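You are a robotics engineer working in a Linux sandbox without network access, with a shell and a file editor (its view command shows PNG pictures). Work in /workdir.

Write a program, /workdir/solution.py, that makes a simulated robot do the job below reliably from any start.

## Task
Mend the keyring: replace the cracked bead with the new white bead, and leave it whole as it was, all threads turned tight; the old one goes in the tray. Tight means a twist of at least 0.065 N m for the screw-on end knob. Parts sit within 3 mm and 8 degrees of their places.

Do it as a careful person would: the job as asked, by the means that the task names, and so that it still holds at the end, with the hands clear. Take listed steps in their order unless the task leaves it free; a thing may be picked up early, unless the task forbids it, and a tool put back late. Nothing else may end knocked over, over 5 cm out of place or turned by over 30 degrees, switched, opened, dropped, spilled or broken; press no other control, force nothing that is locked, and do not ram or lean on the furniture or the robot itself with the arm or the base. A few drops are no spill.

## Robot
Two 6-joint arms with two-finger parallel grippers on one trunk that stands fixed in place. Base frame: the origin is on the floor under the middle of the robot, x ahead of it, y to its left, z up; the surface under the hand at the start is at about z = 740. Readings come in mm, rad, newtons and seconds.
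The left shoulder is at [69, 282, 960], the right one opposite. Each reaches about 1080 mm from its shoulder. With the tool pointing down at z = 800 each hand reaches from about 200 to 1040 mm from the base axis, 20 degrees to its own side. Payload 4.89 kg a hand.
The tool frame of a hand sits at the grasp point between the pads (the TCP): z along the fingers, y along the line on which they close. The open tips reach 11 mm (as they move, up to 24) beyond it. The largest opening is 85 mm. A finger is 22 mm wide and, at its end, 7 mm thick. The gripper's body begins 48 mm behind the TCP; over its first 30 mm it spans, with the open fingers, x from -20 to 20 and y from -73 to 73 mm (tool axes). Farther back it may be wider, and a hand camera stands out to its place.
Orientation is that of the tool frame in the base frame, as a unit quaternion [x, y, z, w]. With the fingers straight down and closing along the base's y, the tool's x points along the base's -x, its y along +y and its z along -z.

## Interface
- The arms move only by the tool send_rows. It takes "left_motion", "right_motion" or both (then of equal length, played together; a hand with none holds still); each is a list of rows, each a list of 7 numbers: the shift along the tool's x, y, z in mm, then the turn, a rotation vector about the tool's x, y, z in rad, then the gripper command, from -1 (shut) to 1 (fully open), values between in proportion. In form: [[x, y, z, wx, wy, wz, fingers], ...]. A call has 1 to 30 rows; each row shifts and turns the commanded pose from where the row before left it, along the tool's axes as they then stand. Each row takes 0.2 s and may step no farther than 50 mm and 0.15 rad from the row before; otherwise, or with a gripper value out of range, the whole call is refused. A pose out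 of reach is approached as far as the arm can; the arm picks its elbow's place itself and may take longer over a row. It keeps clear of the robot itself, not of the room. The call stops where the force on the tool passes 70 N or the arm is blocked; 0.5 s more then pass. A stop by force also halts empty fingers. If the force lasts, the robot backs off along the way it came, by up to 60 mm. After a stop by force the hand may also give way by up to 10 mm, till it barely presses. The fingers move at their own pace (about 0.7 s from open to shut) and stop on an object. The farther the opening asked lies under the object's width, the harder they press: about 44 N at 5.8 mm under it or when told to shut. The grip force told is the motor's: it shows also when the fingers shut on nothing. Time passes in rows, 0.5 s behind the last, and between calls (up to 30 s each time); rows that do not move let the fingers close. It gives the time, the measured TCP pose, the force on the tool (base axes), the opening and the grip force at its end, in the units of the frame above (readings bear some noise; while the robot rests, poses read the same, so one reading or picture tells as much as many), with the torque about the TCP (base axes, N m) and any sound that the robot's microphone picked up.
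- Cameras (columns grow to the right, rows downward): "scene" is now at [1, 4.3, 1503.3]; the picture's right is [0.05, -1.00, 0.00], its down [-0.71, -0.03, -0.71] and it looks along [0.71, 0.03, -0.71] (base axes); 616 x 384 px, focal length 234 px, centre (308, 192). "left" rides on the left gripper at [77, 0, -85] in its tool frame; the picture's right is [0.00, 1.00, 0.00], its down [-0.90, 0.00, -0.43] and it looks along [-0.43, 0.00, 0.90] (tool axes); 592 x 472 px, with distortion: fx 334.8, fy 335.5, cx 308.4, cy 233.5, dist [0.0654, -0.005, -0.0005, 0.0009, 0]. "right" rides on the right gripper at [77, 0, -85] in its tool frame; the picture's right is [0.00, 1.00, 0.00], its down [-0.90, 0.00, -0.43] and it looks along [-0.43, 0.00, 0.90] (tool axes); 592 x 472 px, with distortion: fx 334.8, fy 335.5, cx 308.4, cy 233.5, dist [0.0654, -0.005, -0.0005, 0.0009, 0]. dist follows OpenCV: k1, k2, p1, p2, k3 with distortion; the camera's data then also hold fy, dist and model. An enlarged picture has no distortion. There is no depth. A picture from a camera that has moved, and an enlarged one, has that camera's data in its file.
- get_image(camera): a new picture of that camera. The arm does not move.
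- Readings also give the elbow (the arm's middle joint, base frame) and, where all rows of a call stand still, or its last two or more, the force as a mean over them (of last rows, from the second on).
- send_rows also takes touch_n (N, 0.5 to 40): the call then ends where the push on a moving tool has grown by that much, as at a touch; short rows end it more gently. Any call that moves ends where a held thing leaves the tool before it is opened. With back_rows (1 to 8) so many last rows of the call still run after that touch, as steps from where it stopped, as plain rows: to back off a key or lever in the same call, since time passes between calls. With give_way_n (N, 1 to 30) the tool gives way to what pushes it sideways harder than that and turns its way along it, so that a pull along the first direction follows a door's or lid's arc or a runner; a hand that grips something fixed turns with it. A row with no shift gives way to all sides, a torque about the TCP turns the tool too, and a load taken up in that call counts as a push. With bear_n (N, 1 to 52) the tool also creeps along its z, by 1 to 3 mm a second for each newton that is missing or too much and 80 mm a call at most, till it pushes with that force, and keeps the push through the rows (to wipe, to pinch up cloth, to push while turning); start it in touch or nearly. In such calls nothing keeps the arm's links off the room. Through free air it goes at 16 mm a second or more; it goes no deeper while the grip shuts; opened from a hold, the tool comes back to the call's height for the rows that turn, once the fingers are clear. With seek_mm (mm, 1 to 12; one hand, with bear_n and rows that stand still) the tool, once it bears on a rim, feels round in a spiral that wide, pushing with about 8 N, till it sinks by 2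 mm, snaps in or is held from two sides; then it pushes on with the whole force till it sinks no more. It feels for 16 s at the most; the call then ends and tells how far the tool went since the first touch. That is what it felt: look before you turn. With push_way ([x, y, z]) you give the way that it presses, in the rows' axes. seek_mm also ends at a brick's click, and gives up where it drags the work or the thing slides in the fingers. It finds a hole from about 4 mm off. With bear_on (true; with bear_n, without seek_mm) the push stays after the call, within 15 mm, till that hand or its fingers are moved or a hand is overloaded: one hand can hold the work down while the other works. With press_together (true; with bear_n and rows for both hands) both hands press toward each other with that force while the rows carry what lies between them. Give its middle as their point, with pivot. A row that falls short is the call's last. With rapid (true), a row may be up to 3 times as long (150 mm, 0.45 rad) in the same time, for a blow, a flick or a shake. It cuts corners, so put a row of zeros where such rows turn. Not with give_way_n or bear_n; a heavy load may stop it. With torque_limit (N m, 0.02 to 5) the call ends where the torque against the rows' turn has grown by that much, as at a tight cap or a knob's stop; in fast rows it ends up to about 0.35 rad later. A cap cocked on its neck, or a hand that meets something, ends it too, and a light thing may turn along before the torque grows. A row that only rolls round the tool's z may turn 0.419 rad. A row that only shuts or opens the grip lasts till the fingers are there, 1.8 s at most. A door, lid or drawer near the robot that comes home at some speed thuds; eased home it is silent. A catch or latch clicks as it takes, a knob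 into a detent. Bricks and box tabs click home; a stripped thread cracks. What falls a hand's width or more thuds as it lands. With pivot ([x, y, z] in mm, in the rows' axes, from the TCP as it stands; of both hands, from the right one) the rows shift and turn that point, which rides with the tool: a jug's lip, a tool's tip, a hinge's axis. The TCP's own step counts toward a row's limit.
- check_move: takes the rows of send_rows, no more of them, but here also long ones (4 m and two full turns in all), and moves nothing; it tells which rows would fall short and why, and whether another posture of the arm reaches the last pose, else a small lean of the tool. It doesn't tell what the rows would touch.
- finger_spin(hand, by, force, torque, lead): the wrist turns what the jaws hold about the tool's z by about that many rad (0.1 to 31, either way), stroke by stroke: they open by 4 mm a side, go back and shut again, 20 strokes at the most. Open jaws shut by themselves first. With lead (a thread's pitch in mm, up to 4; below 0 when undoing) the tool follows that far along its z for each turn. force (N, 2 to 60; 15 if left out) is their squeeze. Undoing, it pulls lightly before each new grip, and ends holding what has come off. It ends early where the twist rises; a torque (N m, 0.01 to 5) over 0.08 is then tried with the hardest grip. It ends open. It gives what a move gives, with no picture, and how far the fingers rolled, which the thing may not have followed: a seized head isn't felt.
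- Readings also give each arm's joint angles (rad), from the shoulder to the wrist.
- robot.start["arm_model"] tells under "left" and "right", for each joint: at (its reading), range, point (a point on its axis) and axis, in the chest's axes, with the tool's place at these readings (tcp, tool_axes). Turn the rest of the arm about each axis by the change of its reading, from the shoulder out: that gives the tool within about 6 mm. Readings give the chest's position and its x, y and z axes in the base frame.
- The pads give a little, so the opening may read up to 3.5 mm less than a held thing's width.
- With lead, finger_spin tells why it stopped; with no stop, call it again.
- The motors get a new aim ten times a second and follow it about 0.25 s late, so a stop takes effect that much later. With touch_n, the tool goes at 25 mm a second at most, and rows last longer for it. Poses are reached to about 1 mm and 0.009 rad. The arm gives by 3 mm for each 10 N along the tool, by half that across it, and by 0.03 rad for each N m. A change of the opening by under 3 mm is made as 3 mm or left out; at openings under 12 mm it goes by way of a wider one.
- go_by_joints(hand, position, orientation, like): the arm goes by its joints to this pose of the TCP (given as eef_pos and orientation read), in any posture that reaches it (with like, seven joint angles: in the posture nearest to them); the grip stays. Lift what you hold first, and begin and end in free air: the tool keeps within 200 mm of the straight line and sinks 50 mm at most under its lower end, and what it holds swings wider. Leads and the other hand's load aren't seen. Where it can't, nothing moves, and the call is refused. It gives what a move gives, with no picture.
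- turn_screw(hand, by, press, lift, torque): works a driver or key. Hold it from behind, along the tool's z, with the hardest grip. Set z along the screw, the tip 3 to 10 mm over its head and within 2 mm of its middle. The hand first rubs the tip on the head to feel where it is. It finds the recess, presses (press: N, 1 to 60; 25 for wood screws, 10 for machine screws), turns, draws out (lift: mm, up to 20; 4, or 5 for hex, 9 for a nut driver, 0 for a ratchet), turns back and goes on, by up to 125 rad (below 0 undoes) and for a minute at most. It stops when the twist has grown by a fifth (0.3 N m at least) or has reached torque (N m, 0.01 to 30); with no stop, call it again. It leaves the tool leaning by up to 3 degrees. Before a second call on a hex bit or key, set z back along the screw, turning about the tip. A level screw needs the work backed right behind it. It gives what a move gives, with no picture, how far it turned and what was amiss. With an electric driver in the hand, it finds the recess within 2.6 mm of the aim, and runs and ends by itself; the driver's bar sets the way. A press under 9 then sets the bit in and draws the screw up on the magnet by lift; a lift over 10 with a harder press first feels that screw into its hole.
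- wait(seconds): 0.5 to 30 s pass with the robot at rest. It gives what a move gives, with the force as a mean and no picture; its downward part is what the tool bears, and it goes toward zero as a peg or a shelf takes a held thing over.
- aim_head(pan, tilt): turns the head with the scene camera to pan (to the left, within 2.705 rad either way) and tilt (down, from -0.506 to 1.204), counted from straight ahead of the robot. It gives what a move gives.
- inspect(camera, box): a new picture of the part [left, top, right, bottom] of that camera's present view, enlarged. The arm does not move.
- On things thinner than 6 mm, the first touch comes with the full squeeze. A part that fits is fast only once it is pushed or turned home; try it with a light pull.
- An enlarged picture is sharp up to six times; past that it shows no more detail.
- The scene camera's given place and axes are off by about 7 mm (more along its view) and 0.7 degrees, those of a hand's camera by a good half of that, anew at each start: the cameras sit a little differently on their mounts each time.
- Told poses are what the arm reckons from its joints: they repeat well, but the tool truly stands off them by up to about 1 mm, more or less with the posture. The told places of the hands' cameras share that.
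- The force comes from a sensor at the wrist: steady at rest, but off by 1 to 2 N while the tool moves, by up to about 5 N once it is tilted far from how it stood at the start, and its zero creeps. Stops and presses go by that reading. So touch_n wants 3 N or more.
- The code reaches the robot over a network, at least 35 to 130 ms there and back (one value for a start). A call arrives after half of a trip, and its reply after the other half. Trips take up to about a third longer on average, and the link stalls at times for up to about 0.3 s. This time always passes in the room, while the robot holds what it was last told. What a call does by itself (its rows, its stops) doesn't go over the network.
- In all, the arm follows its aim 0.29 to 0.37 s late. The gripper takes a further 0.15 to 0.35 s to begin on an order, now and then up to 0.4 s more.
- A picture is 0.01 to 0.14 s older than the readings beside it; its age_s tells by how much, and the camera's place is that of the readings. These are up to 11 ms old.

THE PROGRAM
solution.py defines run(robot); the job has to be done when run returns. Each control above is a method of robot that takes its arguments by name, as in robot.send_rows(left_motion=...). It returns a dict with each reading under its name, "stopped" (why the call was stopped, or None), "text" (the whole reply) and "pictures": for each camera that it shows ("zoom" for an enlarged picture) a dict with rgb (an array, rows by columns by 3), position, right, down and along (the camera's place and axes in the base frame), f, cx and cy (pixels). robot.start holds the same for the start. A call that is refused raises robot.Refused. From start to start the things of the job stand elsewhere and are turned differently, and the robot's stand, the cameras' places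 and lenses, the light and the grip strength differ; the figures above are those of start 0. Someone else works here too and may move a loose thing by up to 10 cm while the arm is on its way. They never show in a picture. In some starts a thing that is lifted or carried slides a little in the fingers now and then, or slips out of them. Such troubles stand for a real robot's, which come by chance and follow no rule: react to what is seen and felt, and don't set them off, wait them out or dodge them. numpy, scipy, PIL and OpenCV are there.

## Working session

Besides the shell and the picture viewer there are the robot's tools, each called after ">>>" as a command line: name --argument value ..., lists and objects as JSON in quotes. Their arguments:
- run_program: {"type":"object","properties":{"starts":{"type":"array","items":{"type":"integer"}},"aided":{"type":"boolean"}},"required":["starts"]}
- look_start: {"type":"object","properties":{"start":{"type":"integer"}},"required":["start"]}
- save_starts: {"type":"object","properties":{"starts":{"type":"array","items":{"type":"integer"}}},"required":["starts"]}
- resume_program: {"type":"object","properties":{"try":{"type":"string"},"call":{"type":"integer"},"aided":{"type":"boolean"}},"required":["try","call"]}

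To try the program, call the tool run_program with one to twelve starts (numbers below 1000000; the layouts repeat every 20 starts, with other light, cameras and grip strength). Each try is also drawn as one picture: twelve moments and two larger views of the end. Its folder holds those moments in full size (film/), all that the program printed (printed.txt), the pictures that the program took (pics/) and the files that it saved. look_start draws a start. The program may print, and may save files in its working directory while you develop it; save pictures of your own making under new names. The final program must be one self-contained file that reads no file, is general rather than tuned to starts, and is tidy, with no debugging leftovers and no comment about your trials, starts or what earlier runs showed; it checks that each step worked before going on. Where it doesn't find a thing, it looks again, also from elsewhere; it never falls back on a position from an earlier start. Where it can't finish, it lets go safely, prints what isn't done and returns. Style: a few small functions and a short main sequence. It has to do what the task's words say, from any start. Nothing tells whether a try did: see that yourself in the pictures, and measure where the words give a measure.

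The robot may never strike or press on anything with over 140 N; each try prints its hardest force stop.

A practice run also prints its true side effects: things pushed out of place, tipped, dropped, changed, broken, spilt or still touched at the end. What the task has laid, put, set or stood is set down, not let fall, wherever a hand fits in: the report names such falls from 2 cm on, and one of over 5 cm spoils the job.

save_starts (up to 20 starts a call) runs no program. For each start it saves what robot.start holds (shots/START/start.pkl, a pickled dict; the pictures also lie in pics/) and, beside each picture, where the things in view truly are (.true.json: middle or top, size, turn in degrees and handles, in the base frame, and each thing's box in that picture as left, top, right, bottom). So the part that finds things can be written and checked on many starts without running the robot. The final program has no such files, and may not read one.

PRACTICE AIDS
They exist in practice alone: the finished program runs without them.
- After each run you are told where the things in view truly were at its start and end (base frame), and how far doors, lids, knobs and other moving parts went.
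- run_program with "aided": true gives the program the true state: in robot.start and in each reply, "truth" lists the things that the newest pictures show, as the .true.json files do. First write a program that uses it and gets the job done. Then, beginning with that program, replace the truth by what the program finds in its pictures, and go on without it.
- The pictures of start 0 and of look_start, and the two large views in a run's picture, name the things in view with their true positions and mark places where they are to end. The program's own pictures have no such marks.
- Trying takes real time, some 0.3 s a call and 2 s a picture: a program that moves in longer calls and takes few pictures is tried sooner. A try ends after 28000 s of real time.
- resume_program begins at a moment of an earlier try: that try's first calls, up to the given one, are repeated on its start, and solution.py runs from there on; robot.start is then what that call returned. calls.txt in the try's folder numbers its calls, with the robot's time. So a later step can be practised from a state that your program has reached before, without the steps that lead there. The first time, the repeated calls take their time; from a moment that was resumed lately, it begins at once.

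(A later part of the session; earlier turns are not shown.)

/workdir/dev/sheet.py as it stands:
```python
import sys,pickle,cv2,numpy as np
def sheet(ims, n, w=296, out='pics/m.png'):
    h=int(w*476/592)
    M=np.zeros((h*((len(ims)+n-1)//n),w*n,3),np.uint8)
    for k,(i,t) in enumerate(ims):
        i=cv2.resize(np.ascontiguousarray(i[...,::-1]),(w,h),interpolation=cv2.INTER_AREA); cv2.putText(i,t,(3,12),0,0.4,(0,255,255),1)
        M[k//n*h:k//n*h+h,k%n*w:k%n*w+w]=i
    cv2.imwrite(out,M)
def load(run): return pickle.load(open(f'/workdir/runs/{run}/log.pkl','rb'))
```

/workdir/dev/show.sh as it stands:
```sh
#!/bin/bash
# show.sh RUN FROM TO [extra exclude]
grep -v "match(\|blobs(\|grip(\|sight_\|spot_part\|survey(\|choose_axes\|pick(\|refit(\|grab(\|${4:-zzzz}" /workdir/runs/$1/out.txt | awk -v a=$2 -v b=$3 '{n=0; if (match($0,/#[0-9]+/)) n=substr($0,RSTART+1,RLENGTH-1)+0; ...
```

>>> run_program --starts '[20,21,22,24,25,26,27,28,33,34]' --aided true

```text
start 20: the program ran to its end; ended at 538 s after 380 calls; force stops 0; side effects: none; picture: runs/019_start20/film.png
truly, at the start (base frame, mm): keyring bar middle [752.0, 2.0, 805.0], turned 0.0 degrees; large blue bicone middle [752.0, 2.0, 792.0], turned 0.0 degrees; gold rondelle middle [752.0, 2.0, 805.0], turned 0.0 degrees; white bead middle [647.0, -73.0, 756.0], turned -19.0 degrees; gold rondelle middle [752.0, 2.0, 830.0], turned 0.0 degrees; large blue bicone middle [752.0, 2.0, 843.0], turned 0.0 degrees; screw-on end knob middle [752.0, 2.0, 858.0], turned 0.0 degrees; cracked bead middle [752.0, 2.0, 817.0], turned 0.0 degrees; tray top [902.0, -3.0, 752.0], turned 0.0 degrees; green bead middle [602.0, -58.0, 756.0], turned 0.0 degrees; yellow bead middle [577.0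, -3.0, 756.0], turned 0.0 degrees; keyring leaflet middle [698.0, 271.0, 873.0], turned 1.0 degrees; mending board middle [752.0, -38.0, 747.0], turned 0.0 degrees; slotted keyring holder middle [752.0, 2.0, 764.0], turned 0.0 degrees
truly, at the end (base frame, mm): keyring bar middle [751.0, 2.0, 805.0], turned 0.0 degrees; large blue bicone middle [752.0, 1.0, 792.0], turned 0.0 degrees; gold rondelle middle [752.0, 1.0, 805.0], turned 0.0 degrees; white bead middle [647.0, -73.0, 756.0], turned -19.0 degrees; gold rondelle middle [769.0, -122.0, 752.0], turned 118.0 degrees; large blue bicone middle [679.0, -34.0, 757.0], turned 2.0 degrees; screw-on end knob middle [724.0, -99.0, 755.0], turned -139.0 degrees; cracked bead middle [722.0, -150.0, 757.0], turned -142.0 degrees; tray top [902.0, -3.0, 752.0], turned 0.0 degrees; green bead middle [602.0, -58.0, 756.0], turned 0.0 degrees; yellow bead middle [577.0, -3.0, 756.0], turned 0.0 degrees; slotted keyring holder middle [752.0, 2.0, 764.0], turned 0.0 degrees; mending board middle [752.0, -38.0, 747.0], turned 0.0 degrees; tray middle [902.0, -3.0, 758.0], turned 0.0 degrees; keyring leaflet middle [698.0, 271.0, 873.0], turned 1.0 degrees
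The slip rondelle [748.2  -5.4 906.8] TRUE [751.0, 2.0, 805.0] yaw 2.0 tilt 0
Trying again: injected.
The slip cracked bead [735.2   9.  907.9] TRUE [751.0, 2.0, 818.0] yaw 3.0 tilt 1
Trying again: injected.
The slip cracked bead [743.2  16.3 906.2] TRUE [789.0, -43.0, 757.0] yaw -128.0 tilt 90
Trying again: injected.
Trying again: the cracked bead does not stay in sight.
Trying again: the cracked bead does not stay in sight.
The job stops, as the cracked bead does not stay in sight. Not done: put the cracked bead in the tray, put on the white bead, put

start 21: the program ran to its end; ended at 444 s after 357 calls; force stops 0; side effects: bc cracked was dropped, not set down; picture: runs/019_start21/film.png
truly, at the start (base frame, mm): keyring bar middle [802.0, 52.0, 805.0], turned 0.0 degrees; large blue bicone middle [802.0, 52.0, 792.0], turned 0.0 degrees; gold rondelle middle [802.0, 52.0, 805.0], turned 0.0 degrees; white bead middle [710.0, 4.0, 756.0], turned 135.0 degrees; gold rondelle middle [802.0, 52.0, 830.0], turned 0.0 degrees; large blue bicone middle [802.0, 52.0, 843.0], turned 0.0 degrees; screw-on end knob middle [802.0, 52.0, 858.0], turned 0.0 degrees; cracked bead middle [802.0, 52.0, 817.0], turned 0.0 degrees; tray top [952.0, 47.0, 752.0], turned 0.0 degrees; green bead middle [652.0, -8.0, 756.0], turned 0.0 degrees; yellow bead middle [627.0, 47.0, 756.0], turned 0.0 degrees; mending board middle [802.0, 12.0, 747.0], turned 0.0 degrees; slotted keyring holder middle [802.0, 52.0, 764.0], turned 0.0 degrees; keyring leaflet middle [827.0, 298.0, 873.0], turned 4.0 degrees
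truly, at the end (base frame, mm): keyring bar middle [801.0, 53.0, 805.0], turned 0.0 degrees; large blue bicone middle [800.0, 53.0, 792.0], turned 0.0 degrees; gold rondelle middle [800.0, 53.0, 805.0], turned 1.0 degrees; white bead middle [710.0, 4.0, 756.0], turned 135.0 degrees; gold rondelle middle [728.0, 51.0, 752.0], turned -4.0 degrees; large blue bicone middle [830.0, -47.0, 757.0], turned 2.0 degrees; screw-on end knob middle [770.0, -44.0, 755.0], turned -141.0 degrees; cracked bead middle [867.0, 64.0, 757.0], turned 76.0 degrees; tray top [954.0, 52.0, 752.0], turned -3.0 degrees; green bead middle [652.0, -8.0, 756.0], turned 0.0 degrees; yellow bead middle [627.0, 47.0, 756.0], turned 0.0 degrees; slotted keyring holder middle [802.0, 52.0, 764.0], turned 0.0 degrees; mending board middle [802.0, 12.0, 747.0], turned 0.0 degrees; tray middle [954.0, 52.0, 758.0], turned -3.0 degrees; keyring leaflet middle [827.0, 298.0, 873.0], turned 4.0 degrees
 thud']
The slip rondelle [816.4  45.3 906.4] TRUE [802.0, 52.0, 805.0] yaw 2.0 tilt 0
Trying again: injected.
The slip cracked bead [800.9  49.2 905.5] TRUE [801.0, 52.0, 817.0] yaw 3.0 tilt 0
Trying again: injected.
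The call 207 None ['heard: thud']
The slip cracked bead [797.9  41.  904.8] TRUE [867.0, 64.0, 757.0] yaw 76.0 tilt 90
Trying again: injected.
Trying again: the hand met something on its way down.
Trying again: the hand met something on its way down.
The job stops, as the hand met something on its way down. Not done: put the cracked bead in the tray, put on the white bead, put o

start 22: the program ran to its end; ended at 491 s after 404 calls; force stops 0; side effects: none; picture: runs/019_start22/film.png
truly, at the start (base frame, mm): keyring bar middle [752.0, 2.0, 805.0], turned 0.0 degrees; large blue bicone middle [752.0, 2.0, 792.0], turned 0.0 degrees; gold rondelle middle [752.0, 2.0, 805.0], turned 0.0 degrees; white bead middle [561.0, -51.0, 756.0], turned -37.0 degrees; gold rondelle middle [752.0, 2.0, 830.0], turned 0.0 degrees; large blue bicone middle [752.0, 2.0, 843.0], turned 0.0 degrees; screw-on end knob middle [752.0, 2.0, 858.0], turned 0.0 degrees; cracked bead middle [752.0, 2.0, 817.0], turned 0.0 degrees; tray top [902.0, -3.0, 752.0], turned 0.0 degrees; keyring leaflet middle [796.0, 269.0, 873.0], turned 7.0 degrees; green bead middle [602.0, -58.0, 756.0], turned 0.0 degrees; yellow bead middle [577.0, -3.0, 756.0], turned 0.0 degrees; slotted keyring holder middle [752.0, 2.0, 764.0], turned 0.0 degrees; mending board middle [752.0, -38.0, 747.0], turned 0.0 degrees
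truly, at the end (base frame, mm): keyring bar middle [751.0, 2.0, 805.0], turned 0.0 degrees; large blue bicone middle [751.0, 2.0, 792.0], turned 0.0 degrees; gold rondelle middle [751.0, 2.0, 805.0], turned -3.0 degrees; white bead middle [561.0, -51.0, 756.0], turned -37.0 degrees; gold rondelle middle [681.0, 2.0, 752.0], turned -67.0 degrees; large blue bicone middle [725.0, -98.0, 757.0], turned 2.0 degrees; screw-on end knob middle [679.0, -54.0, 755.0], turned -140.0 degrees; cracked bead middle [777.0, -102.0, 757.0], turned 55.0 degrees; tray top [902.0, -3.0, 752.0], turned 0.0 degrees; green bead middle [602.0, -58.0, 756.0], turned 0.0 degrees; yellow bead middle [577.0, -3.0, 756.0], turned 0.0 degrees; slotted keyring holder middle [752.0, 2.0, 764.0], turned 0.0 degrees; mending board middle [752.0, -38.0, 747.0], turned 0.0 degrees; tray middle [902.0, -3.0, 758.0], turned 0.0 degrees; keyring leaflet middle [796.0, 269.0, 873.0], turned 7.0 degrees
  return _methods._mean(a, axis=axis, dtype=dtype,
  ret = um.true_divide(
 0
Trying again: injected.
The call 143 None ['heard: thud']
The slip rondelle [747.5  -3.7 907. ] TRUE [752.0, 2.0, 805.0] yaw 2.0 tilt 0
Trying again: injected.
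The call 194 None ['heard: thud']
The slip cracked bead [760.   19.7 906.1] TRUE [842.0, -1.0, 757.0] yaw 8.0 tilt 90
Trying again: injected.
Trying again: the cracked bead does not stay in sight.
Trying again: the cracked bead does not stay in sight.
Trying again: the cracked bead does not stay in sight.
The job stops, as the cracked bead does not stay in sight. Not done: put the cracked bead in the tray, put on the white bead, put

start 24: the program ran to its end; ended at 189 s after 241 calls; force stops 0; side effects: none; picture: runs/019_start24/film.png
truly, at the start (base frame, mm): keyring bar middle [802.0, 52.0, 805.0], turned 0.0 degrees; large blue bicone middle [802.0, 52.0, 792.0], turned 0.0 degrees; gold rondelle middle [802.0, 52.0, 805.0], turned 0.0 degrees; white bead middle [703.0, -52.0, 756.0], turned -115.0 degrees; gold rondelle middle [802.0, 52.0, 830.0], turned 0.0 degrees; large blue bicone middle [802.0, 52.0, 843.0], turned 0.0 degrees; cracked bead middle [802.0, 52.0, 817.0], turned 0.0 degrees; tray top [952.0, 47.0, 752.0], turned 0.0 degrees; keyring leaflet middle [750.0, 287.0, 873.0], turned -3.0 degrees; green bead middle [652.0, -8.0, 756.0], turned 0.0 degrees; yellow bead middle [627.0, 47.0, 756.0], turned 0.0 degrees; slotted keyring holder middle [802.0, 52.0, 764.0], turned 0.0 degrees; mending board middle [802.0, 12.0, 747.0], turned 0.0 degrees
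truly, at the end (base frame, mm): keyring bar middle [802.0, 52.0, 805.0], turned 2.0 degrees; large blue bicone middle [802.0, 52.0, 792.0], turned 2.0 degrees; gold rondelle middle [802.0, 52.0, 805.0], turned 2.0 degrees; white bead middle [703.0, -52.0, 756.0], turned -115.0 degrees; gold rondelle middle [802.0, 52.0, 830.0], turned 2.0 degrees; large blue bicone middle [802.0, 52.0, 843.0], turned 2.0 degrees; screw-on end knob middle [757.0, 142.0, 755.0], turned -119.0 degrees; cracked bead middle [802.0, 52.0, 817.0], turned 2.0 degrees; tray top [952.0, 47.0, 752.0], turned 0.0 degrees; green bead middle [652.0, -8.0, 756.0], turned 0.0 degrees; yellow bead middle [627.0, 47.0, 756.0], turned 0.0 degrees; slotted keyring holder middle [802.0, 52.0, 764.0], turned 0.0 degrees; mending board middle [802.0, 12.0, 747.0], turned 0.0 degrees; keyring leaflet middle [750.0, 287.0, 873.0], turned -3.0 degrees; tray middle [952.0, 47.0, 758.0], turned 0.0 degrees
The call 90 None ['heard: thud']
The slip end knob [786.   65.5 905.3] TRUE [757.0, 142.0, 755.0] yaw -119.0 tilt 0
Trying again: injected.
Trying again: the place is out of reach.
Trying again: the place is out of reach.
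Trying again: the place is out of reach.
The job stops, as the place is out of reach. Not done: take off the end knob, take off the bicone, take off the rondelle, put the

start 25: the program ran to its end; ended at 672 s after 468 calls; force stops 0; side effects: bc cracked was dropped, not set down; picture: runs/019_start25/film.png
truly, at the start (base frame, mm): keyring bar middle [802.0, 52.0, 805.0], turned 0.0 degrees; large blue bicone middle [802.0, 52.0, 792.0], turned 0.0 degrees; white bead middle [598.0, 3.0, 756.0], turned -59.0 degrees; gold rondelle middle [802.0, 52.0, 830.0], turned 0.0 degrees; large blue bicone middle [802.0, 52.0, 843.0], turned 0.0 degrees; screw-on end knob middle [802.0, 52.0, 858.0], turned 0.0 degrees; cracked bead middle [802.0, 52.0, 817.0], turned 0.0 degrees; tray top [952.0, 47.0, 752.0], turned 0.0 degrees; keyring leaflet middle [729.0, 315.0, 873.0], turned -3.0 degrees; green bead middle [652.0, -8.0, 756.0], turned 0.0 degrees; yellow bead middle [627.0, 47.0, 756.0], turned 0.0 degrees
truly, at the end (base frame, mm): keyring bar middle [802.0, 52.0, 805.0], turned 0.0 degrees; large blue bicone middle [802.0, 52.0, 792.0], turned 1.0 degrees; gold rondelle middle [802.0, 52.0, 805.0], turned 1.0 degrees; white bead middle [598.0, 3.0, 756.0], turned -59.0 degrees; gold rondelle middle [816.0, -78.0, 752.0], turned 2.0 degrees; large blue bicone middle [730.0, 2.0, 757.0], turned 2.0 degrees; screw-on end knob middle [774.0, -49.0, 755.0], turned -19.0 degrees; cracked bead middle [837.0, 200.0, 748.0], turned 161.0 degrees; tray top [952.0, 47.0, 752.0], turned 0.0 degrees; green bead middle [652.0, -8.0, 756.0], turned 0.0 degrees; yellow bead middle [627.0, 47.0, 756.0], turned 0.0 degrees; slotted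 keyring holder middle [802.0, 52.0, 764.0], turned 0.0 degrees; mending board middle [802.0, 12.0, 747.0], turned 0.0 degrees; tray middle [952.0, 47.0, 758.0], turned 0.0 degrees; keyring leaflet middle [729.0, 315.0, 873.0], turned -3.0 degrees
  return _methods._mean(a, axis=axis, dtype=dtype,
  ret = um.true_divide(
None ['heard: thud']
The slip end knob [801.1  84.  905.2] TRUE [780.0, 144.0, 755.0] yaw -86.0 tilt 90
Trying again: injected.
Trying again: the end knob does not stand up.
The call 321 None ['heard: thud, thud']
The slip cracked bead [807.1  54.7 905. ] TRUE [837.0, 200.0, 748.0] yaw 161.0 tilt 180
Trying again: injected.
Trying again: the cracked bead is not in sight.
Trying again: the cracked bead is not in sight.
Trying again: the cracked bead is not in sight.
The job stops, as the cracked bead is not in sight. Not done: put the cracked bead in the tray, put on the white bead, put on the

start 26: the program ran to its end; ended at 230 s after 262 calls; force stops 0; side effects: none; picture: runs/019_start26/film.png
truly, at the start (base frame, mm): keyring bar middle [852.0, 52.0, 805.0], turned 0.0 degrees; large blue bicone middle [852.0, 52.0, 792.0], turned 0.0 degrees; gold rondelle middle [852.0, 52.0, 805.0], turned 0.0 degrees; white bead middle [743.0, -26.0, 756.0], turned -47.0 degrees; gold rondelle middle [852.0, 52.0, 830.0], turned 0.0 degrees; large blue bicone middle [852.0, 52.0, 843.0], turned 0.0 degrees; screw-on end knob middle [852.0, 52.0, 858.0], turned 0.0 degrees; cracked bead middle [852.0, 52.0, 817.0], turned 0.0 degrees; tray top [1002.0, 47.0, 752.0], turned 0.0 degrees; yellow bead middle [677.0, 47.0, 756.0], turned 0.0 degrees
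truly, at the end (base frame, mm): keyring bar middle [851.0, 52.0, 805.0], turned 1.0 degrees; large blue bicone middle [851.0, 52.0, 792.0], turned 1.0 degrees; gold rondelle middle [851.0, 52.0, 805.0], turned 1.0 degrees; white bead middle [743.0, -26.0, 756.0], turned -47.0 degrees; gold rondelle middle [851.0, 52.0, 830.0], turned 1.0 degrees; large blue bicone middle [851.0, 52.0, 843.0], turned 1.0 degrees; screw-on end knob middle [977.0, -34.0, 755.0], turned -148.0 degrees; cracked bead middle [851.0, 52.0, 817.0], turned 1.0 degrees; tray top [1002.0, 47.0, 752.0], turned 0.0 degrees; yellow bead middle [677.0, 47.0, 756.0], turned 0.0 degrees; slotted keyring holder middle [852.0, 52.0, 764.0], turned 0.0 degrees; green bead middle [702.0, -8.0, 756.0], turned 0.0 degrees; keyring leaflet middle [892.0, 288.0, 873.0], turned 5.0 degrees; mending board middle [852.0, 12.0, 747.0], turned 0.0 degrees; tray middle [1002.0, 47.0, 758.0], turned 0.0 degrees
The call 112 None ['heard: thud']
The slip end knob [853.7  50.9 904.5] TRUE [977.0, -34.0, 755.0] yaw -148.0 tilt 0
Trying again: injected.
Trying again: the place is out of reach.
Trying again: the place is out of reach.
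Trying again: the place is out of reach.
The job stops, as the place is out of reach. Not done: take off the end knob, take off the bicone, take off the rondelle, put the

start 27: the program ran to its end; ended at 740 s after 461 calls; force stops 0; side effects: none; picture: runs/019_start27/film.png
truly, at the start (base frame, mm): keyring bar middle [752.0, 2.0, 805.0], turned 0.0 degrees; large blue bicone middle [752.0, 2.0, 792.0], turned 0.0 degrees; gold rondelle middle [752.0, 2.0, 805.0], turned 0.0 degrees; white bead middle [594.0, -92.0, 756.0], turned -7.0 degrees; gold rondelle middle [752.0, 2.0, 830.0], turned 0.0 degrees; large blue bicone middle [752.0, 2.0, 843.0], turned 0.0 degrees; screw-on end knob middle [752.0, 2.0, 858.0], turned 0.0 degrees; cracked bead middle [752.0, 2.0, 817.0], turned 0.0 degrees; tray top [902.0, -3.0, 752.0], turned 0.0 degrees; keyring leaflet middle [660.0, 235.0, 873.0], turned 1.0 degrees; green bead middle [602.0, -58.0, 756.0], turned 0.0 degrees; yellow bead middle [577.0, -3.0, 756.0], turned 0.0 degrees; slotted keyring holder middle [752.0, 2.0, 764.0], turned 0.0 degrees; mending board middle [752.0, -38.0, 747.0], turned 0.0 degrees
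truly, at the end (base frame, mm): keyring bar middle [751.0, 2.0, 805.0], turned -2.0 degrees; large blue bicone middle [751.0, 2.0, 792.0], turned -2.0 degrees; gold rondelle middle [751.0, 2.0, 805.0], turned -2.0 degrees; white bead middle [750.0, 2.0, 817.0], turned -15.0 degrees; gold rondelle middle [750.0, 2.0, 830.0], turned -4.0 degrees; large blue bicone middle [750.0, 2.0, 843.0], turned 3.0 degrees; screw-on end knob middle [751.0, 2.0, 858.0], turned -97.0 degrees; cracked bead middle [898.0, -4.0, 760.0], turned 37.0 degrees; tray top [902.0, -3.0, 752.0], turned 0.0 degrees; green bead middle [602.0, -58.0, 756.0], turned 0.0 degrees; yellow bead middle [577.0, -3.0, 756.0], turned 0.0 degrees; slotted keyring holder middle [752.0, 2.0, 764.0], turned 0.0 degrees; mending board middle [752.0, -38.0, 747.0], turned 0.0 degrees; keyring leaflet middle [660.0, 235.0, 873.0], turned 1.0 degrees; tray middle [902.0, -3.0, 758.0], turned 0.0 degrees
The call 91 None ['heard: thud']
The slip end knob [757.8 -11.3 905.6] TRUE [795.0, 69.0, 755.0] yaw 156.0 tilt 90
Trying again: injected.
Trying again: the rondelle has moved.
The slip bicone [652.2 -56.1 809.4] TRUE [682.0, -55.0, 757.0] yaw 13.0 tilt 0
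Trying again: injected.
The keyring is mended and the cracked bead is in the tray.

start 28: the program ran to its end; ended at 742 s after 467 calls; force stops 0; side effects: none; picture: runs/019_start28/film.png
truly, at the start (base frame, mm): keyring bar middle [752.0, 2.0, 805.0], turned 0.0 degrees; large blue bicone middle [752.0, 2.0, 792.0], turned 0.0 degrees; gold rondelle middle [752.0, 2.0, 805.0], turned 0.0 degrees; white bead middle [661.0, -93.0, 756.0], turned -138.0 degrees; gold rondelle middle [752.0, 2.0, 830.0], turned 0.0 degrees; large blue bicone middle [752.0, 2.0, 843.0], turned 0.0 degrees; screw-on end knob middle [752.0, 2.0, 858.0], turned 0.0 degrees; cracked bead middle [752.0, 2.0, 817.0], turned 0.0 degrees; tray top [902.0, -3.0, 752.0], turned 0.0 degrees; keyring leaflet middle [825.0, 234.0, 873.0], turned -2.0 degrees; yellow bead middle [577.0, -3.0, 756.0], turned 0.0 degrees; green bead middle [602.0, -58.0, 756.0], turned 0.0 degrees; slotted keyring holder middle [752.0, 2.0, 764.0], turned 0.0 degrees; mending board middle [752.0, -38.0, 747.0], turned 0.0 degrees
truly, at the end (base frame, mm): keyring bar middle [753.0, 2.0, 805.0], turned 0.0 degrees; large blue bicone middle [753.0, 3.0, 792.0], turned 0.0 degrees; gold rondelle middle [753.0, 3.0, 805.0], turned 0.0 degrees; white bead middle [753.0, 2.0, 817.0], turned -146.0 degrees; gold rondelle middle [752.0, 2.0, 830.0], turned 1.0 degrees; large blue bicone middle [753.0, 2.0, 843.0], turned 156.0 degrees; screw-on end knob middle [753.0, 2.0, 858.0], turned 148.0 degrees; cracked bead middle [900.0, -4.0, 760.0], turned 40.0 degrees; tray top [902.0, -3.0, 752.0], turned 0.0 degrees; green bead middle [602.0, -58.0, 756.0], turned 0.0 degrees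; yellow bead middle [577.0, -3.0, 756.0], turned 0.0 degrees; slotted keyring holder middle [752.0, 2.0, 764.0], turned 0.0 degrees; mending board middle [752.0, -38.0, 747.0], turned 0.0 degrees; tray middle [902.0, -3.0, 758.0], turned 0.0 degrees; keyring leaflet middle [825.0, 234.0, 873.0], turned -2.0 degrees
The slip end knob [764.3 -24.8 905.1] TRUE [748.0, -59.0, 755.0] yaw -104.0 tilt 0
Trying again: injected.
The slip bicone [765.7  -2.5 907.3] TRUE [753.0, 2.0, 792.0] yaw 2.0 tilt 0
Trying again: injected.
The slip white bead [ 654.1 -109.8  810.9] TRUE [664.0, -93.0, 756.0] yaw -142.0 tilt 0
Trying again: injected.
The keyring is mended and the cracked bead is in the tray.

start 33: the program ran to its end; ended at 1004 s after 607 calls; force stops 0; side effects: none; picture: runs/019_start33/film.png
truly, at the start (base frame, mm): keyring bar middle [752.0, 2.0, 805.0], turned 0.0 degrees; large blue bicone middle [752.0, 2.0, 792.0], turned 0.0 degrees; gold rondelle middle [752.0, 2.0, 805.0], turned 0.0 degrees; white bead middle [644.0, -22.0, 756.0], turned -143.0 degrees; cracked bead middle [752.0, 2.0, 817.0], turned 0.0 degrees; tray top [902.0, -3.0, 752.0], turned 0.0 degrees; keyring leaflet middle [795.0, 235.0, 873.0], turned 1.0 degrees; green bead middle [602.0, -58.0, 756.0], turned 0.0 degrees; yellow bead middle [577.0, -3.0, 756.0], turned 0.0 degrees; slotted keyring holder middle [752.0, 2.0, 764.0], turned 0.0 degrees; mending board middle [752.0, -38.0, 747.0], turned 0.0 degrees
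truly, at the end (base frame, mm): keyring bar middle [751.0, 2.0, 805.0], turned 1.0 degrees; large blue bicone middle [751.0, 2.0, 792.0], turned 1.0 degrees; gold rondelle middle [751.0, 2.0, 805.0], turned 1.0 degrees; white bead middle [750.0, 2.0, 817.0], turned -47.0 degrees; gold rondelle middle [750.0, 2.0, 830.0], turned 2.0 degrees; large blue bicone middle [681.0, -53.0, 756.0], turned 138.0 degrees; screw-on end knob middle [727.0, -101.0, 755.0], turned -137.0 degrees; cracked bead middle [902.0, -7.0, 760.0], turned 15.0 degrees; tray top [902.0, -3.0, 752.0], turned 0.0 degrees; green bead middle [602.0, -58.0, 756.0], turned 0.0 degrees; yellow bead middle [577.0, -3.0, 756.0], turned 0.0 degrees; slotted keyring holder middle [752.0, 2.0, 764.0], turned 0.0 degrees; mending board middle [752.0, -38.0, 747.0], turned 0.0 degrees; tray middle [902.0, -3.0, 758.0], turned 0.0 degrees; keyring leaflet middle [795.0, 235.0, 873.0], turned 1.0 degrees
 TRUE [751.0, 2.0, 792.0] yaw 2.0 tilt 0
Trying again: injected.
The slip white bead [641.7 -19.8 811.5] TRUE [607.0, -14.0, 756.0] yaw -51.0 tilt 180
Trying again: injected.
Trying again: the white bead has moved.
The slip bicone [685.7 -97.3 808.5] TRUE [688.0, -54.0, 756.0] yaw 36.0 tilt 125
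Trying again: injected.
Trying again: the bicone does not go onto the bar.
Trying again: the bicone does not go onto the bar.
Trying again: the bicone does not go onto the bar.
The job stops, as the bicone does not go onto the bar. Not done: put on the bicone, put on the end knob, tighten the end knob.

start 34: the program ran to its end; ended at 414 s after 330 calls; force stops 0; side effects: bc cracked was dropped, not set down; picture: runs/019_start34/film.png
truly, at the start (base frame, mm): white bead middle [706.0, -21.0, 756.0], turned 123.0 degrees; tray top [952.0, 47.0, 752.0], turned 0.0 degrees; keyring leaflet middle [759.0, 306.0, 873.0], turned -4.0 degrees; yellow bead middle [627.0, 47.0, 756.0], turned 0.0 degrees; green bead middle [652.0, -8.0, 756.0], turned 0.0 degrees; slotted keyring holder middle [802.0, 52.0, 764.0], turned 0.0 degrees
truly, at the end (base frame, mm): keyring bar middle [803.0, 52.0, 805.0], turned 2.0 degrees; large blue bicone middle [804.0, 52.0, 792.0], turned 2.0 degrees; gold rondelle middle [803.0, 52.0, 805.0], turned 3.0 degrees; white bead middle [706.0, -21.0, 756.0], turned 123.0 degrees; gold rondelle middle [827.0, -70.0, 752.0], turned 2.0 degrees; large blue bicone middle [729.0, 27.0, 757.0], turned 2.0 degrees; screw-on end knob middle [779.0, -50.0, 755.0], turned -89.0 degrees; cracked bead middle [704.0, 145.0, 758.0], turned 119.0 degrees; tray top [952.0, 47.0, 752.0], turned 0.0 degrees; green bead middle [652.0, -8.0, 756.0], turned 0.0 degrees; yellow bead middle [627.0, 47.0, 756.0], turned 0.0 degrees; slotted keyring holder middle [802.0, 52.0, 764.0], turned 0.0 degrees; mending board middle [802.0, 12.0, 747.0], turned 0.0 degrees; keyring leaflet middle [759.0, 306.0, 873.0], turned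 -4.0 degrees; tray middle [952.0, 47.0, 758.0], turned 0.0 degrees
  return _methods._mean(a, axis=axis, dtype=dtype,
  ret = um.true_divide(
The slip end knob [789.5  36.1 903.4] TRUE [794.0, -27.0, 755.0] yaw -83.0 tilt 0
Trying again: injected.
The slip cracked bead [775.4  61.5 902.2] TRUE [704.0, 145.0, 758.0] yaw 119.0 tilt 152
Trying again: injected.
Trying again: the cracked bead is not in sight.
Trying again: the cracked bead is not in sight.
Trying again: the cracked bead is not in sight.
The job stops, as the cracked bead is not in sight. Not done: put the cracked bead in the tray, put on the white bead, put on the
```

```bash
cd /workdir && for f in runs/*/out.txt; do if grep -q "left the tool\|slipped\|has slid\|turned in the" $f; then echo "== $f"; grep -B3 "^The call.*left the tool\|slipped\|has slid\|turned in the" $f | grep -v "grip(\|match(" | sed 's/res \[[^]]*\] //; s/tip \[[^]]*\] //; s/  */ /g' | cut -c1-170; fi; done; ls runs | wc -l; ls runs | cut -d_ -f1 | uniq -c
```

```text
== runs/008_start0/out.txt
== runs/008_start1/out.txt
== runs/008_start10/out.txt
== runs/008_start11/out.txt
== runs/008_start2/out.txt
== runs/008_start3/out.txt
== runs/008_start4/out.txt
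== runs/008_start5/out.txt
== runs/008_start6/out.txt
== runs/008_start7/out.txt
== runs/008_start8/out.txt
== runs/008_start9/out.txt
== runs/014_start20/out.txt
discard(cracked bead) -> ! t=457.9 #253 pos [691. -57.3 769.1] gap 12.9 grasp [-0.14 -0. 25.12] TRUE [902.0, -4.0, 760.0] yaw 37.0 tilt 0
Trying again: something lies under the rondelle.
 free_spot(<-1.45,1.08>) -> [ 773.61 -117.02 748.8 ] t=464.0 #256 pos [752.1 1.3 906.9] gap 12.9 grasp [-0.14 -0. 25.12] TRUE [753.0, 2.0, 805.0] yaw 1.0 tilt 0
The call 257 stopped in row 13 (right hand): the held thing left the tool; the commanded pose is now the measured one ['heard: thud']
== runs/014_start33/out.txt
 close_on(white bead,[644.8 -22.21 756.6 ],<-0.39,0.49>) -> None t=409.1 #233 pos [633.1 -16.9 774.8] gap 18.5 grasp [-2.74 -0. 22.1 ] TRUE [644.0, -21.0, 757.0] yaw -141
grab(white bead,[-2.5 0. 21.2],<-0.39,0.49>) -> None t=409.1 #233 pos [633.1 -16.9 774.8] gap 18.5 grasp [-2.74 -0. 22.1 ] TRUE [644.0, -21.0, 757.0] yaw -141.0 tilt 1
The call 234 stopped in row 9 (right hand): the held thing left the tool; the commanded pose is now the measured one []
== runs/014_start34/out.txt
 close_on(bicone,[819.8 -6.23 757.5 ],<1.50,0.00>) -> None t=641.6 #380 pos [819.4 -6. 775. ] gap 17.6 grasp [ 0.12 -0. 17.5 ] TRUE [819.0, -7.0, 758.0] yaw 75.0 tilt 2
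 grab(bicone,[ 0. 0. 17.7],<1.50,0.00>) -> None t=641.6 #380 pos [819.4 -6. 775. ] gap 17.6 grasp [ 0.12 -0. 17.5 ] TRUE [819.0, -7.0, 758.0] yaw 75.0 tilt 2
 pick(bicone) -> None t=641.6 #380 pos [819.4 -6. 775. ] gap 17.6 grasp [ 0.12 -0. 17.5 ] TRUE [819.0, -7.0, 758.0] yaw 75.0 tilt 2
The call 381 stopped in row 6 (right hand): the held thing left the tool; the commanded pose is now the measured one []
== runs/014_start35/out.txt
set_aside(rondelle) -> ! t=439.6 #248 pos [ 672.8 -134.6 768.8] gap 12.8 grasp [ 0.88 0. 25.6 ] TRUE [670.0, -112.0, 758.0] yaw -174.0 tilt 90
Trying again: something lies under the rondelle.
 free_spot(<-1.45,1.08>) -> [ 771.58 -114.19 747.5 ] t=445.7 #251 pos [752.2 4.2 905.2] gap 12.8 grasp [ 0.88 0. 25.6 ] TRUE [753.0, 2.0, 805.0] yaw 2.0 tilt 0
The call 252 stopped in row 11 (right hand): the held thing left the tool; the commanded pose is now the measured one ['heard: thud']
== runs/018_start41/out.txt
 close_on(bicone,[728.1 52.32 756.2 ],<0.39,0.49>) -> None t=299.3 #204 pos [717. 48.3 773.7] gap 16.8 grasp [-2.13 -0. 20.99] TRUE [729.0, 53.0, 758.0] yaw 1.0 tilt 3
grab(bicone,[-2.5 0. 20.7],<0.39,0.49>) -> None t=299.3 #204 pos [717. 48.3 773.7] gap 16.8 grasp [-2.13 -0. 20.99] TRUE [729.0, 53.0, 758.0] yaw 1.0 tilt 3
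The call 205 stopped in row 5 (right hand): the held thing left the tool; the commanded pose is now the measured one []
== runs/018_start46/out.txt
 other_places(bicone) -> [3] t=394.7 #270 pos [850.8 51.3 905.7] gap 15.7 grasp [-2.69 0. 26.69] TRUE [855.0, 51.0, 878.0] yaw 145.0 tilt 55
 free_spot(bicone,<2.13,0.00>) -> [799.87 -40.22 747.9 ] t=394.7 #270 pos [850.8 51.3 905.7] gap 15.7 grasp [-2.69 0. 26.69] TRUE [855.0, 51.0, 878.0] yaw 145.0 tilt 55
 choose_axes([799.87 -40.22 756.9 ],[-2.69 0. 26.69],[1]) -> <2.13,0.00> t=394.7 #271 pos [850.8 51.3 905.7] gap 15.7 grasp [-2.69 0. 26.69] TRUE [851.0, 52.0, 805.0] yaw
The call 273 stopped in row 6 (left hand): the held thing left the tool; the commanded pose is now the measured one ['heard: thud']
94
      1 002
      1 003
      1 004
      3 005
      4 006
      8 007
     12 008
     12 009
      1 010
      4 011
     10 012
     10 013
      8 014
      1 015
      1 016
      1 017
      6 018
     10 019
```

```bash
cd /workdir && dev/show.sh 019_start24 90 150 "other_places" | head -40; echo; dev/show.sh 019_start26 112 170 "other_places" | head -20
```

```text
remove(end knob) -> ! t=160.7 #91 pos [786. 65.5 905.3] gap 0.0 TRUE [757.0, 142.0, 755.0] yaw -119.0 tilt 0
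Trying again: injected.
 identify(end knob,[624.7 46.32 754.6 ]) -> None t=168.1 #99 pos [ 693.8 -18.6 1042.9] gap 29.9 
 identify(end knob,[932.11 257.13 754.6 ]) -> [935.84 258.93 754.6 ] t=168.1 #100 pos [ 693.8 -18.6 1042.9] gap 29.9 
 find_part(end knob) -> None t=168.1 #100 pos [ 693.8 -18.6 1042.9] gap 29.9 
 hover(end knob,[ 0. 0. 18.7],[33]) -> ! t=168.1 #133 pos [ 693.8 -18.6 1042.9] gap 29.9 
 take(end knob) -> ! t=168.1 #133 pos [ 693.8 -18.6 1042.9] gap 29.9 
remove(end knob) -> ! t=168.1 #133 pos [ 693.8 -18.6 1042.9] gap 29.9 
Trying again: the place is out of reach.

remove(end knob) -> ! t=191.1 #113 pos [853.7 50.9 904.5] gap 0.0 TRUE [977.0, -34.0, 755.0] yaw -148.0 tilt 0
Trying again: injected.
 identify(end knob,[972.77 -32.81 753.7 ]) -> [976.38 -34.44 753.7 ] t=199.3 #121 pos [ 733. 105.4 1042.3] gap 30.0 TRUE [977.0, -34.0, 755.0] yaw -148.0 tilt 0
 find_part(end knob) -> None t=199.3 #121 pos [ 733. 105.4 1042.3] gap 30.0 TRUE [977.0, -34.0, 755.0] yaw -148.0 tilt 0
 hover(end knob,[ 0. 0. 18.7],[33]) -> ! t=199.3 #154 pos [ 733. 105.4 1042.3] gap 30.0 TRUE [977.0, -34.0, 755.0] yaw -148.0 tilt 0
 take(end knob) -> ! t=199.3 #154 pos [ 733. 105.4 1042.3] gap 30.0 TRUE [977.0, -34.0, 755.0] yaw -148.0 tilt 0
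remove(end knob) -> ! t=199.3 #154 pos [ 733. 105.4 1042.3] gap 30.0 TRUE [977.0, -34.0, 755.0] yaw -148.0 tilt 0
Trying again: the place is out of reach.
```

```bash
cd /workdir && grep -n "slip bicone" runs/019_start33/out.txt; awk '/slip bicone \[685/{f=1} f' runs/019_start33/out.txt | grep "examine\|close_on\|check_grasp\|thread(\|lower" | sed 's/res \[[^]]*\] //; s/tip \[[^]]*\] //; s/  */ /g' | cut -c1-200
```

```text
93:The slip bicone [781.3 -12.3 903.9] TRUE [751.0, 2.0, 792.0] yaw 2.0 tilt 0
402:The slip bicone [685.7 -97.3 808.5] TRUE [688.0, -54.0, 756.0] yaw 36.0 tilt 125
 examine(bicone) -> (1.00,-1.96) t=643.9 #412 pos [688.1 -53.6 804.8] gap 30.4 grasp [ 0.26 -0. 17.1 ] TRUE [688.0, -54.0, 756.0] yaw 36.0 tilt 125
 close_on(bicone,[688.3 -53.89 757. ],<-0.30,0.00>) -> None t=662.7 #420 pos [685.7 -53.1 777.7] gap 18.0 grasp [-2.67 0. 20.71] TRUE [688.0, -54.0, 757.0] yaw 39.0 tilt 130
 lower([681.2 -46.26 757. ]) -> 1.29 t=678.0 #427 pos [680.4 -48.6 779. ] gap 16.7 grasp [-2.67 0. 20.71] TRUE [751.0, 2.0, 805.0] yaw 1.0 tilt 0
 examine(bicone) -> (0,0) t=694.8 #440 pos [679.2 -45.8 805.7] gap 30.4 grasp [-2.67 0. 20.71] TRUE [678.0, -45.0, 756.0] yaw 132.0 tilt 125
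 close_on(bicone,[678.54 -44.83 757. ],<-0.00,0.00>) -> None t=704.9 #445 pos [678.1 -44.2 774.4] gap 17.6 grasp [-0.37 -0. 17.4 ] TRUE [678.0, -44.0, 757.0] yaw 136.0 tilt 125
 check_grasp(bicone) -> [-0.05 -0.16 0. ] t=708.8 #449 pos [749.7 1.4 907.1] gap 17.6 grasp [-0.37 -0. 17.4 ] TRUE [750.0, 2.0, 889.0] yaw 136.0 tilt 125
 thread(bicone) -> ! t=745.6 #463 pos [747.2 2.4 883.7] gap 17.6 grasp [-0.39 -0.16 17.4 ] TRUE [747.0, 3.0, 866.0] yaw 137.0 tilt 125
 lower([681.11 -47.26 757. ]) -> -0.20 t=758.8 #470 pos [679.8 -47.2 774.2] gap 17.6 grasp [-0.39 -0.16 17.4 ] TRUE [751.0, 2.0, 805.0] yaw 1.0 tilt 0
 examine(bicone) -> (0,0) t=774.1 #484 pos [680.1 -47.3 804.4] gap 30.4 grasp [-0.39 -0.16 17.4 ] TRUE [679.0, -47.0, 756.0] yaw 132.0 tilt 125
 close_on(bicone,[679.39 -47.57 757. ],<-0.00,0.00>) -> None t=784.3 #489 pos [679.1 -47.8 774.1] gap 17.6 grasp [-0.39 0. 17.1 ] TRUE [679.0, -48.0, 756.0] yaw 133.0 tilt 125
 check_grasp(bicone) -> [-0.64 -0.16 -0. ] t=788.2 #493 pos [750.8 2. 905.2] gap 17.6 grasp [-0.39 0. 17.1 ] TRUE [751.0, 2.0, 888.0] yaw 133.0 tilt 125
 thread(bicone) -> ! t=824.7 #507 pos [747.4 1.4 883.7] gap 17.6 grasp [-0.71 -0.16 17.1 ] TRUE [748.0, 2.0, 866.0] yaw 134.0 tilt 125
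 lower([681.17 -48.11 757. ]) -> -0.20 t=837.6 #514 pos [680.1 -47.6 773.9] gap 17.6 grasp [-0.71 -0.16 17.1 ] TRUE [751.0, 2.0, 805.0] yaw 1.0 tilt 0
 examine(bicone) -> (0,0) t=852.9 #528 pos [680.7 -48.2 804.8] gap 30.4 grasp [-0.71 -0.16 17.1 ] TRUE [680.0, -47.0, 756.0] yaw 134.0 tilt 125
 close_on(bicone,[680.73 -47.56 757. ],<-0.00,0.00>) -> None t=862.8 #533 pos [680.7 -47.8 774.4] gap 17.6 grasp [-0.06 0. 17.4 ] TRUE [680.0, -47.0, 756.0] yaw 134.0 tilt 125
 check_grasp(bicone) -> [-0.54 -0.04 0. ] t=866.9 #537 pos [750.4 2.9 905.6] gap 17.6 grasp [-0.06 0. 17.4 ] TRUE [750.0, 3.0, 888.0] yaw 137.0 tilt 125
 thread(bicone) -> ! t=903.4 #551 pos [748.2 2.2 883.9] gap 17.2 grasp [-0.33 -0.04 17.4 ] TRUE [748.0, 3.0, 866.0] yaw 138.0 tilt 125
 lower([681.24 -51.2 757. ]) -> -0.10 t=916.3 #558 pos [680.3 -51.1 774.3] gap 17.2 grasp [-0.33 -0.04 17.4 ] TRUE [751.0, 2.0, 805.0] yaw 1.0 tilt 0
 examine(bicone) -> (0,0) t=931.6 #572 pos [680.5 -51.2 804.5] gap 30.4 grasp [-0.33 -0.04 17.4 ] TRUE [680.0, -51.0, 756.0] yaw 137.0 tilt 125
 close_on(bicone,[680.4 -51.19 757. ],<-0.00,0.00>) -> None t=941.4 #577 pos [680.5 -51.4 774.4] gap 17.2 grasp [ 0.1 0. 17.4] TRUE [680.0, -51.0, 756.0] yaw 137.0 tilt 125
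 check_grasp(bicone) -> [ 0. 0.14 -0. ] t=945.3 #581 pos [750. 2.3 905.5] gap 17.2 grasp [ 0.1 0. 17.4] TRUE [749.0, 3.0, 888.0] yaw 138.0 tilt 125
 thread(bicone) -> ! t=981.8 #595 pos [748.6 1.7 884. ] gap 17.2 grasp [ 0.1 0.14 17.4 ] TRUE [748.0, 2.0, 866.0] yaw 138.0 tilt 125
 lower([681.01 -54.14 757. ]) -> -0.20 t=994.6 #602 pos [680.9 -54. 774.2] gap 17.2 grasp [ 0.1 0.14 17.4 ] TRUE [751.0, 2.0, 805.0] yaw 1.0 tilt 0
```

```bash
cd /workdir && cat dev/pp.py dev/lg.py dev/t_up.py; python dev/pp.py 019_start33 410 450
```

```text
import sys,glob; sys.path.insert(0,'/workdir/dev')
from sheet import *
run,a,b=sys.argv[1],int(sys.argv[2]),int(sys.argv[3])
files=sorted(glob.glob(f'/workdir/runs/{run}/pics/*_zoom.png'), key=lambda f:int(f.split('/')[-1].split('_')[0]))
print(len(files))
sheet([(cv2.imread(f)[...,::-1],f"{i+a} {f.split('/')[-1][:4]}") for i,f in enumerate(files[a:b])],int(sys.argv[4]) if len(sys.argv)>4 else 6,int(sys.argv[5]) if len(sys.argv)>5 else 220)
import sys; sys.path.insert(0,'/workdir/dev')
import glob, json
from sheet import *
from core import *
np.set_printoptions(suppress=True, precision=2, linewidth=200)
def logs(run):
    L=load(run); files=sorted(glob.glob(f'/workdir/runs/{run}/pics/*_zoom.png'), key=lambda f:int(f.split('/')[-1].split('_')[0]))
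    assert len(L)==len(files), (len(L),len(files))
    for e,f in zip(L,files): e['pic']['rgb']=np.ascontiguousarray(cv2.imread(f)[...,::-1]); e['file']=f
    return L
def over(v, shapes, place, px, mm=16):
    im=np.clip(v.rgb*1.2,0,255).astype(np.uint8).copy()
    for p in v.outline(shapes[0]+place)[0]+px-v.project(place): cv2.circle(im,tuple(np.int32(p.round())),1,(0,255,0),-1)
    u,w=np.int32(px); h=int(mm*v.scale(place)); im=cv2.copyMakeBorder(im,600,600,600,600,cv2.BORDER_CONSTANT)
    return im[w+600-h:w+600+h,u+600-int(h*1.24):u+600+int(h*1.24)]
from t_tip import *
import time
N={'end knob':('screw',KNOB),'bicone':('large',BICONE),'rondelle':('gold',RONDELLE),'white bead':('white',WHITE)}
for d in sorted(glob.glob('/workdir/runs/01[12]_start*')):
    L=logs(d.split('/')[-1]); row=d.split('/')[-1]; t0=time.time()
    for e0,e in zip(L,L[1:]):
        t=e['tag'].split('/')
        if len(t)==3 and t[0].startswith('refit') and t[1].startswith('pick') and t[2].startswith('identify'):
            key,part=N[t[2].split(':')[1]]
            c=[np.array(x['centre']) for x in e['truth'] if x['name'].startswith(key) and 'centre' in x and x['centre'][2]<765]
            if not c: continue
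            c=at_height(c[0],748+part.height/2)
            poses,shapes=resting_poses(part)
            f=sum(View(x['pic']).match_each(shapes,c,7)[0] for x in (e0,e))/2; n=len(part.shapes)
            row+=f"  {part.name[:4]} {f[:n].max():.2f}/{f[n:].max():.2f}"
    print(row, round(time.time()-t0,1))
127Traceback (most recent call last):
  File "/workdir/dev/pp.py", line 6, in <module>
    sheet([(cv2.imread(f)[...,::-1],f"{i+a} {f.split('/')[-1][:4]}") for i,f in enumerate(files[a:b])],int(sys.argv[4]) if len(sys.argv)>4 else 6,int(sys.argv[5]) if len(sys.argv)>5 else 220)
    ~~~~~^^^^^^^^^^^^^^^^^^^^^^^^^^^^^^^^^^^^^^^^^^^^^^^^^^^^^^^^^^^^^^^^^^^^^^^^^^^^^^^^^^^^^^^^^^^^^^^^^^^^^^^^^^^^^^^^^^^^^^^^^^^^^^^^^^^^^^^^^^^^^^^^^^^^^^^^^^^^^^^^^^^^^^^^^^^^^^^^^^^^^^
  File "/workdir/dev/sheet.py", line 8, in sheet
    cv2.imwrite(out,M)
    ~~~~~~~~~~~^^^^^^^
cv2.error: OpenCV(4.12.0) /io/opencv/modules/imgcodecs/src/loadsave.cpp:1146: error: (-215:Assertion failed) !_img.empty() in function 'imwrite'
```

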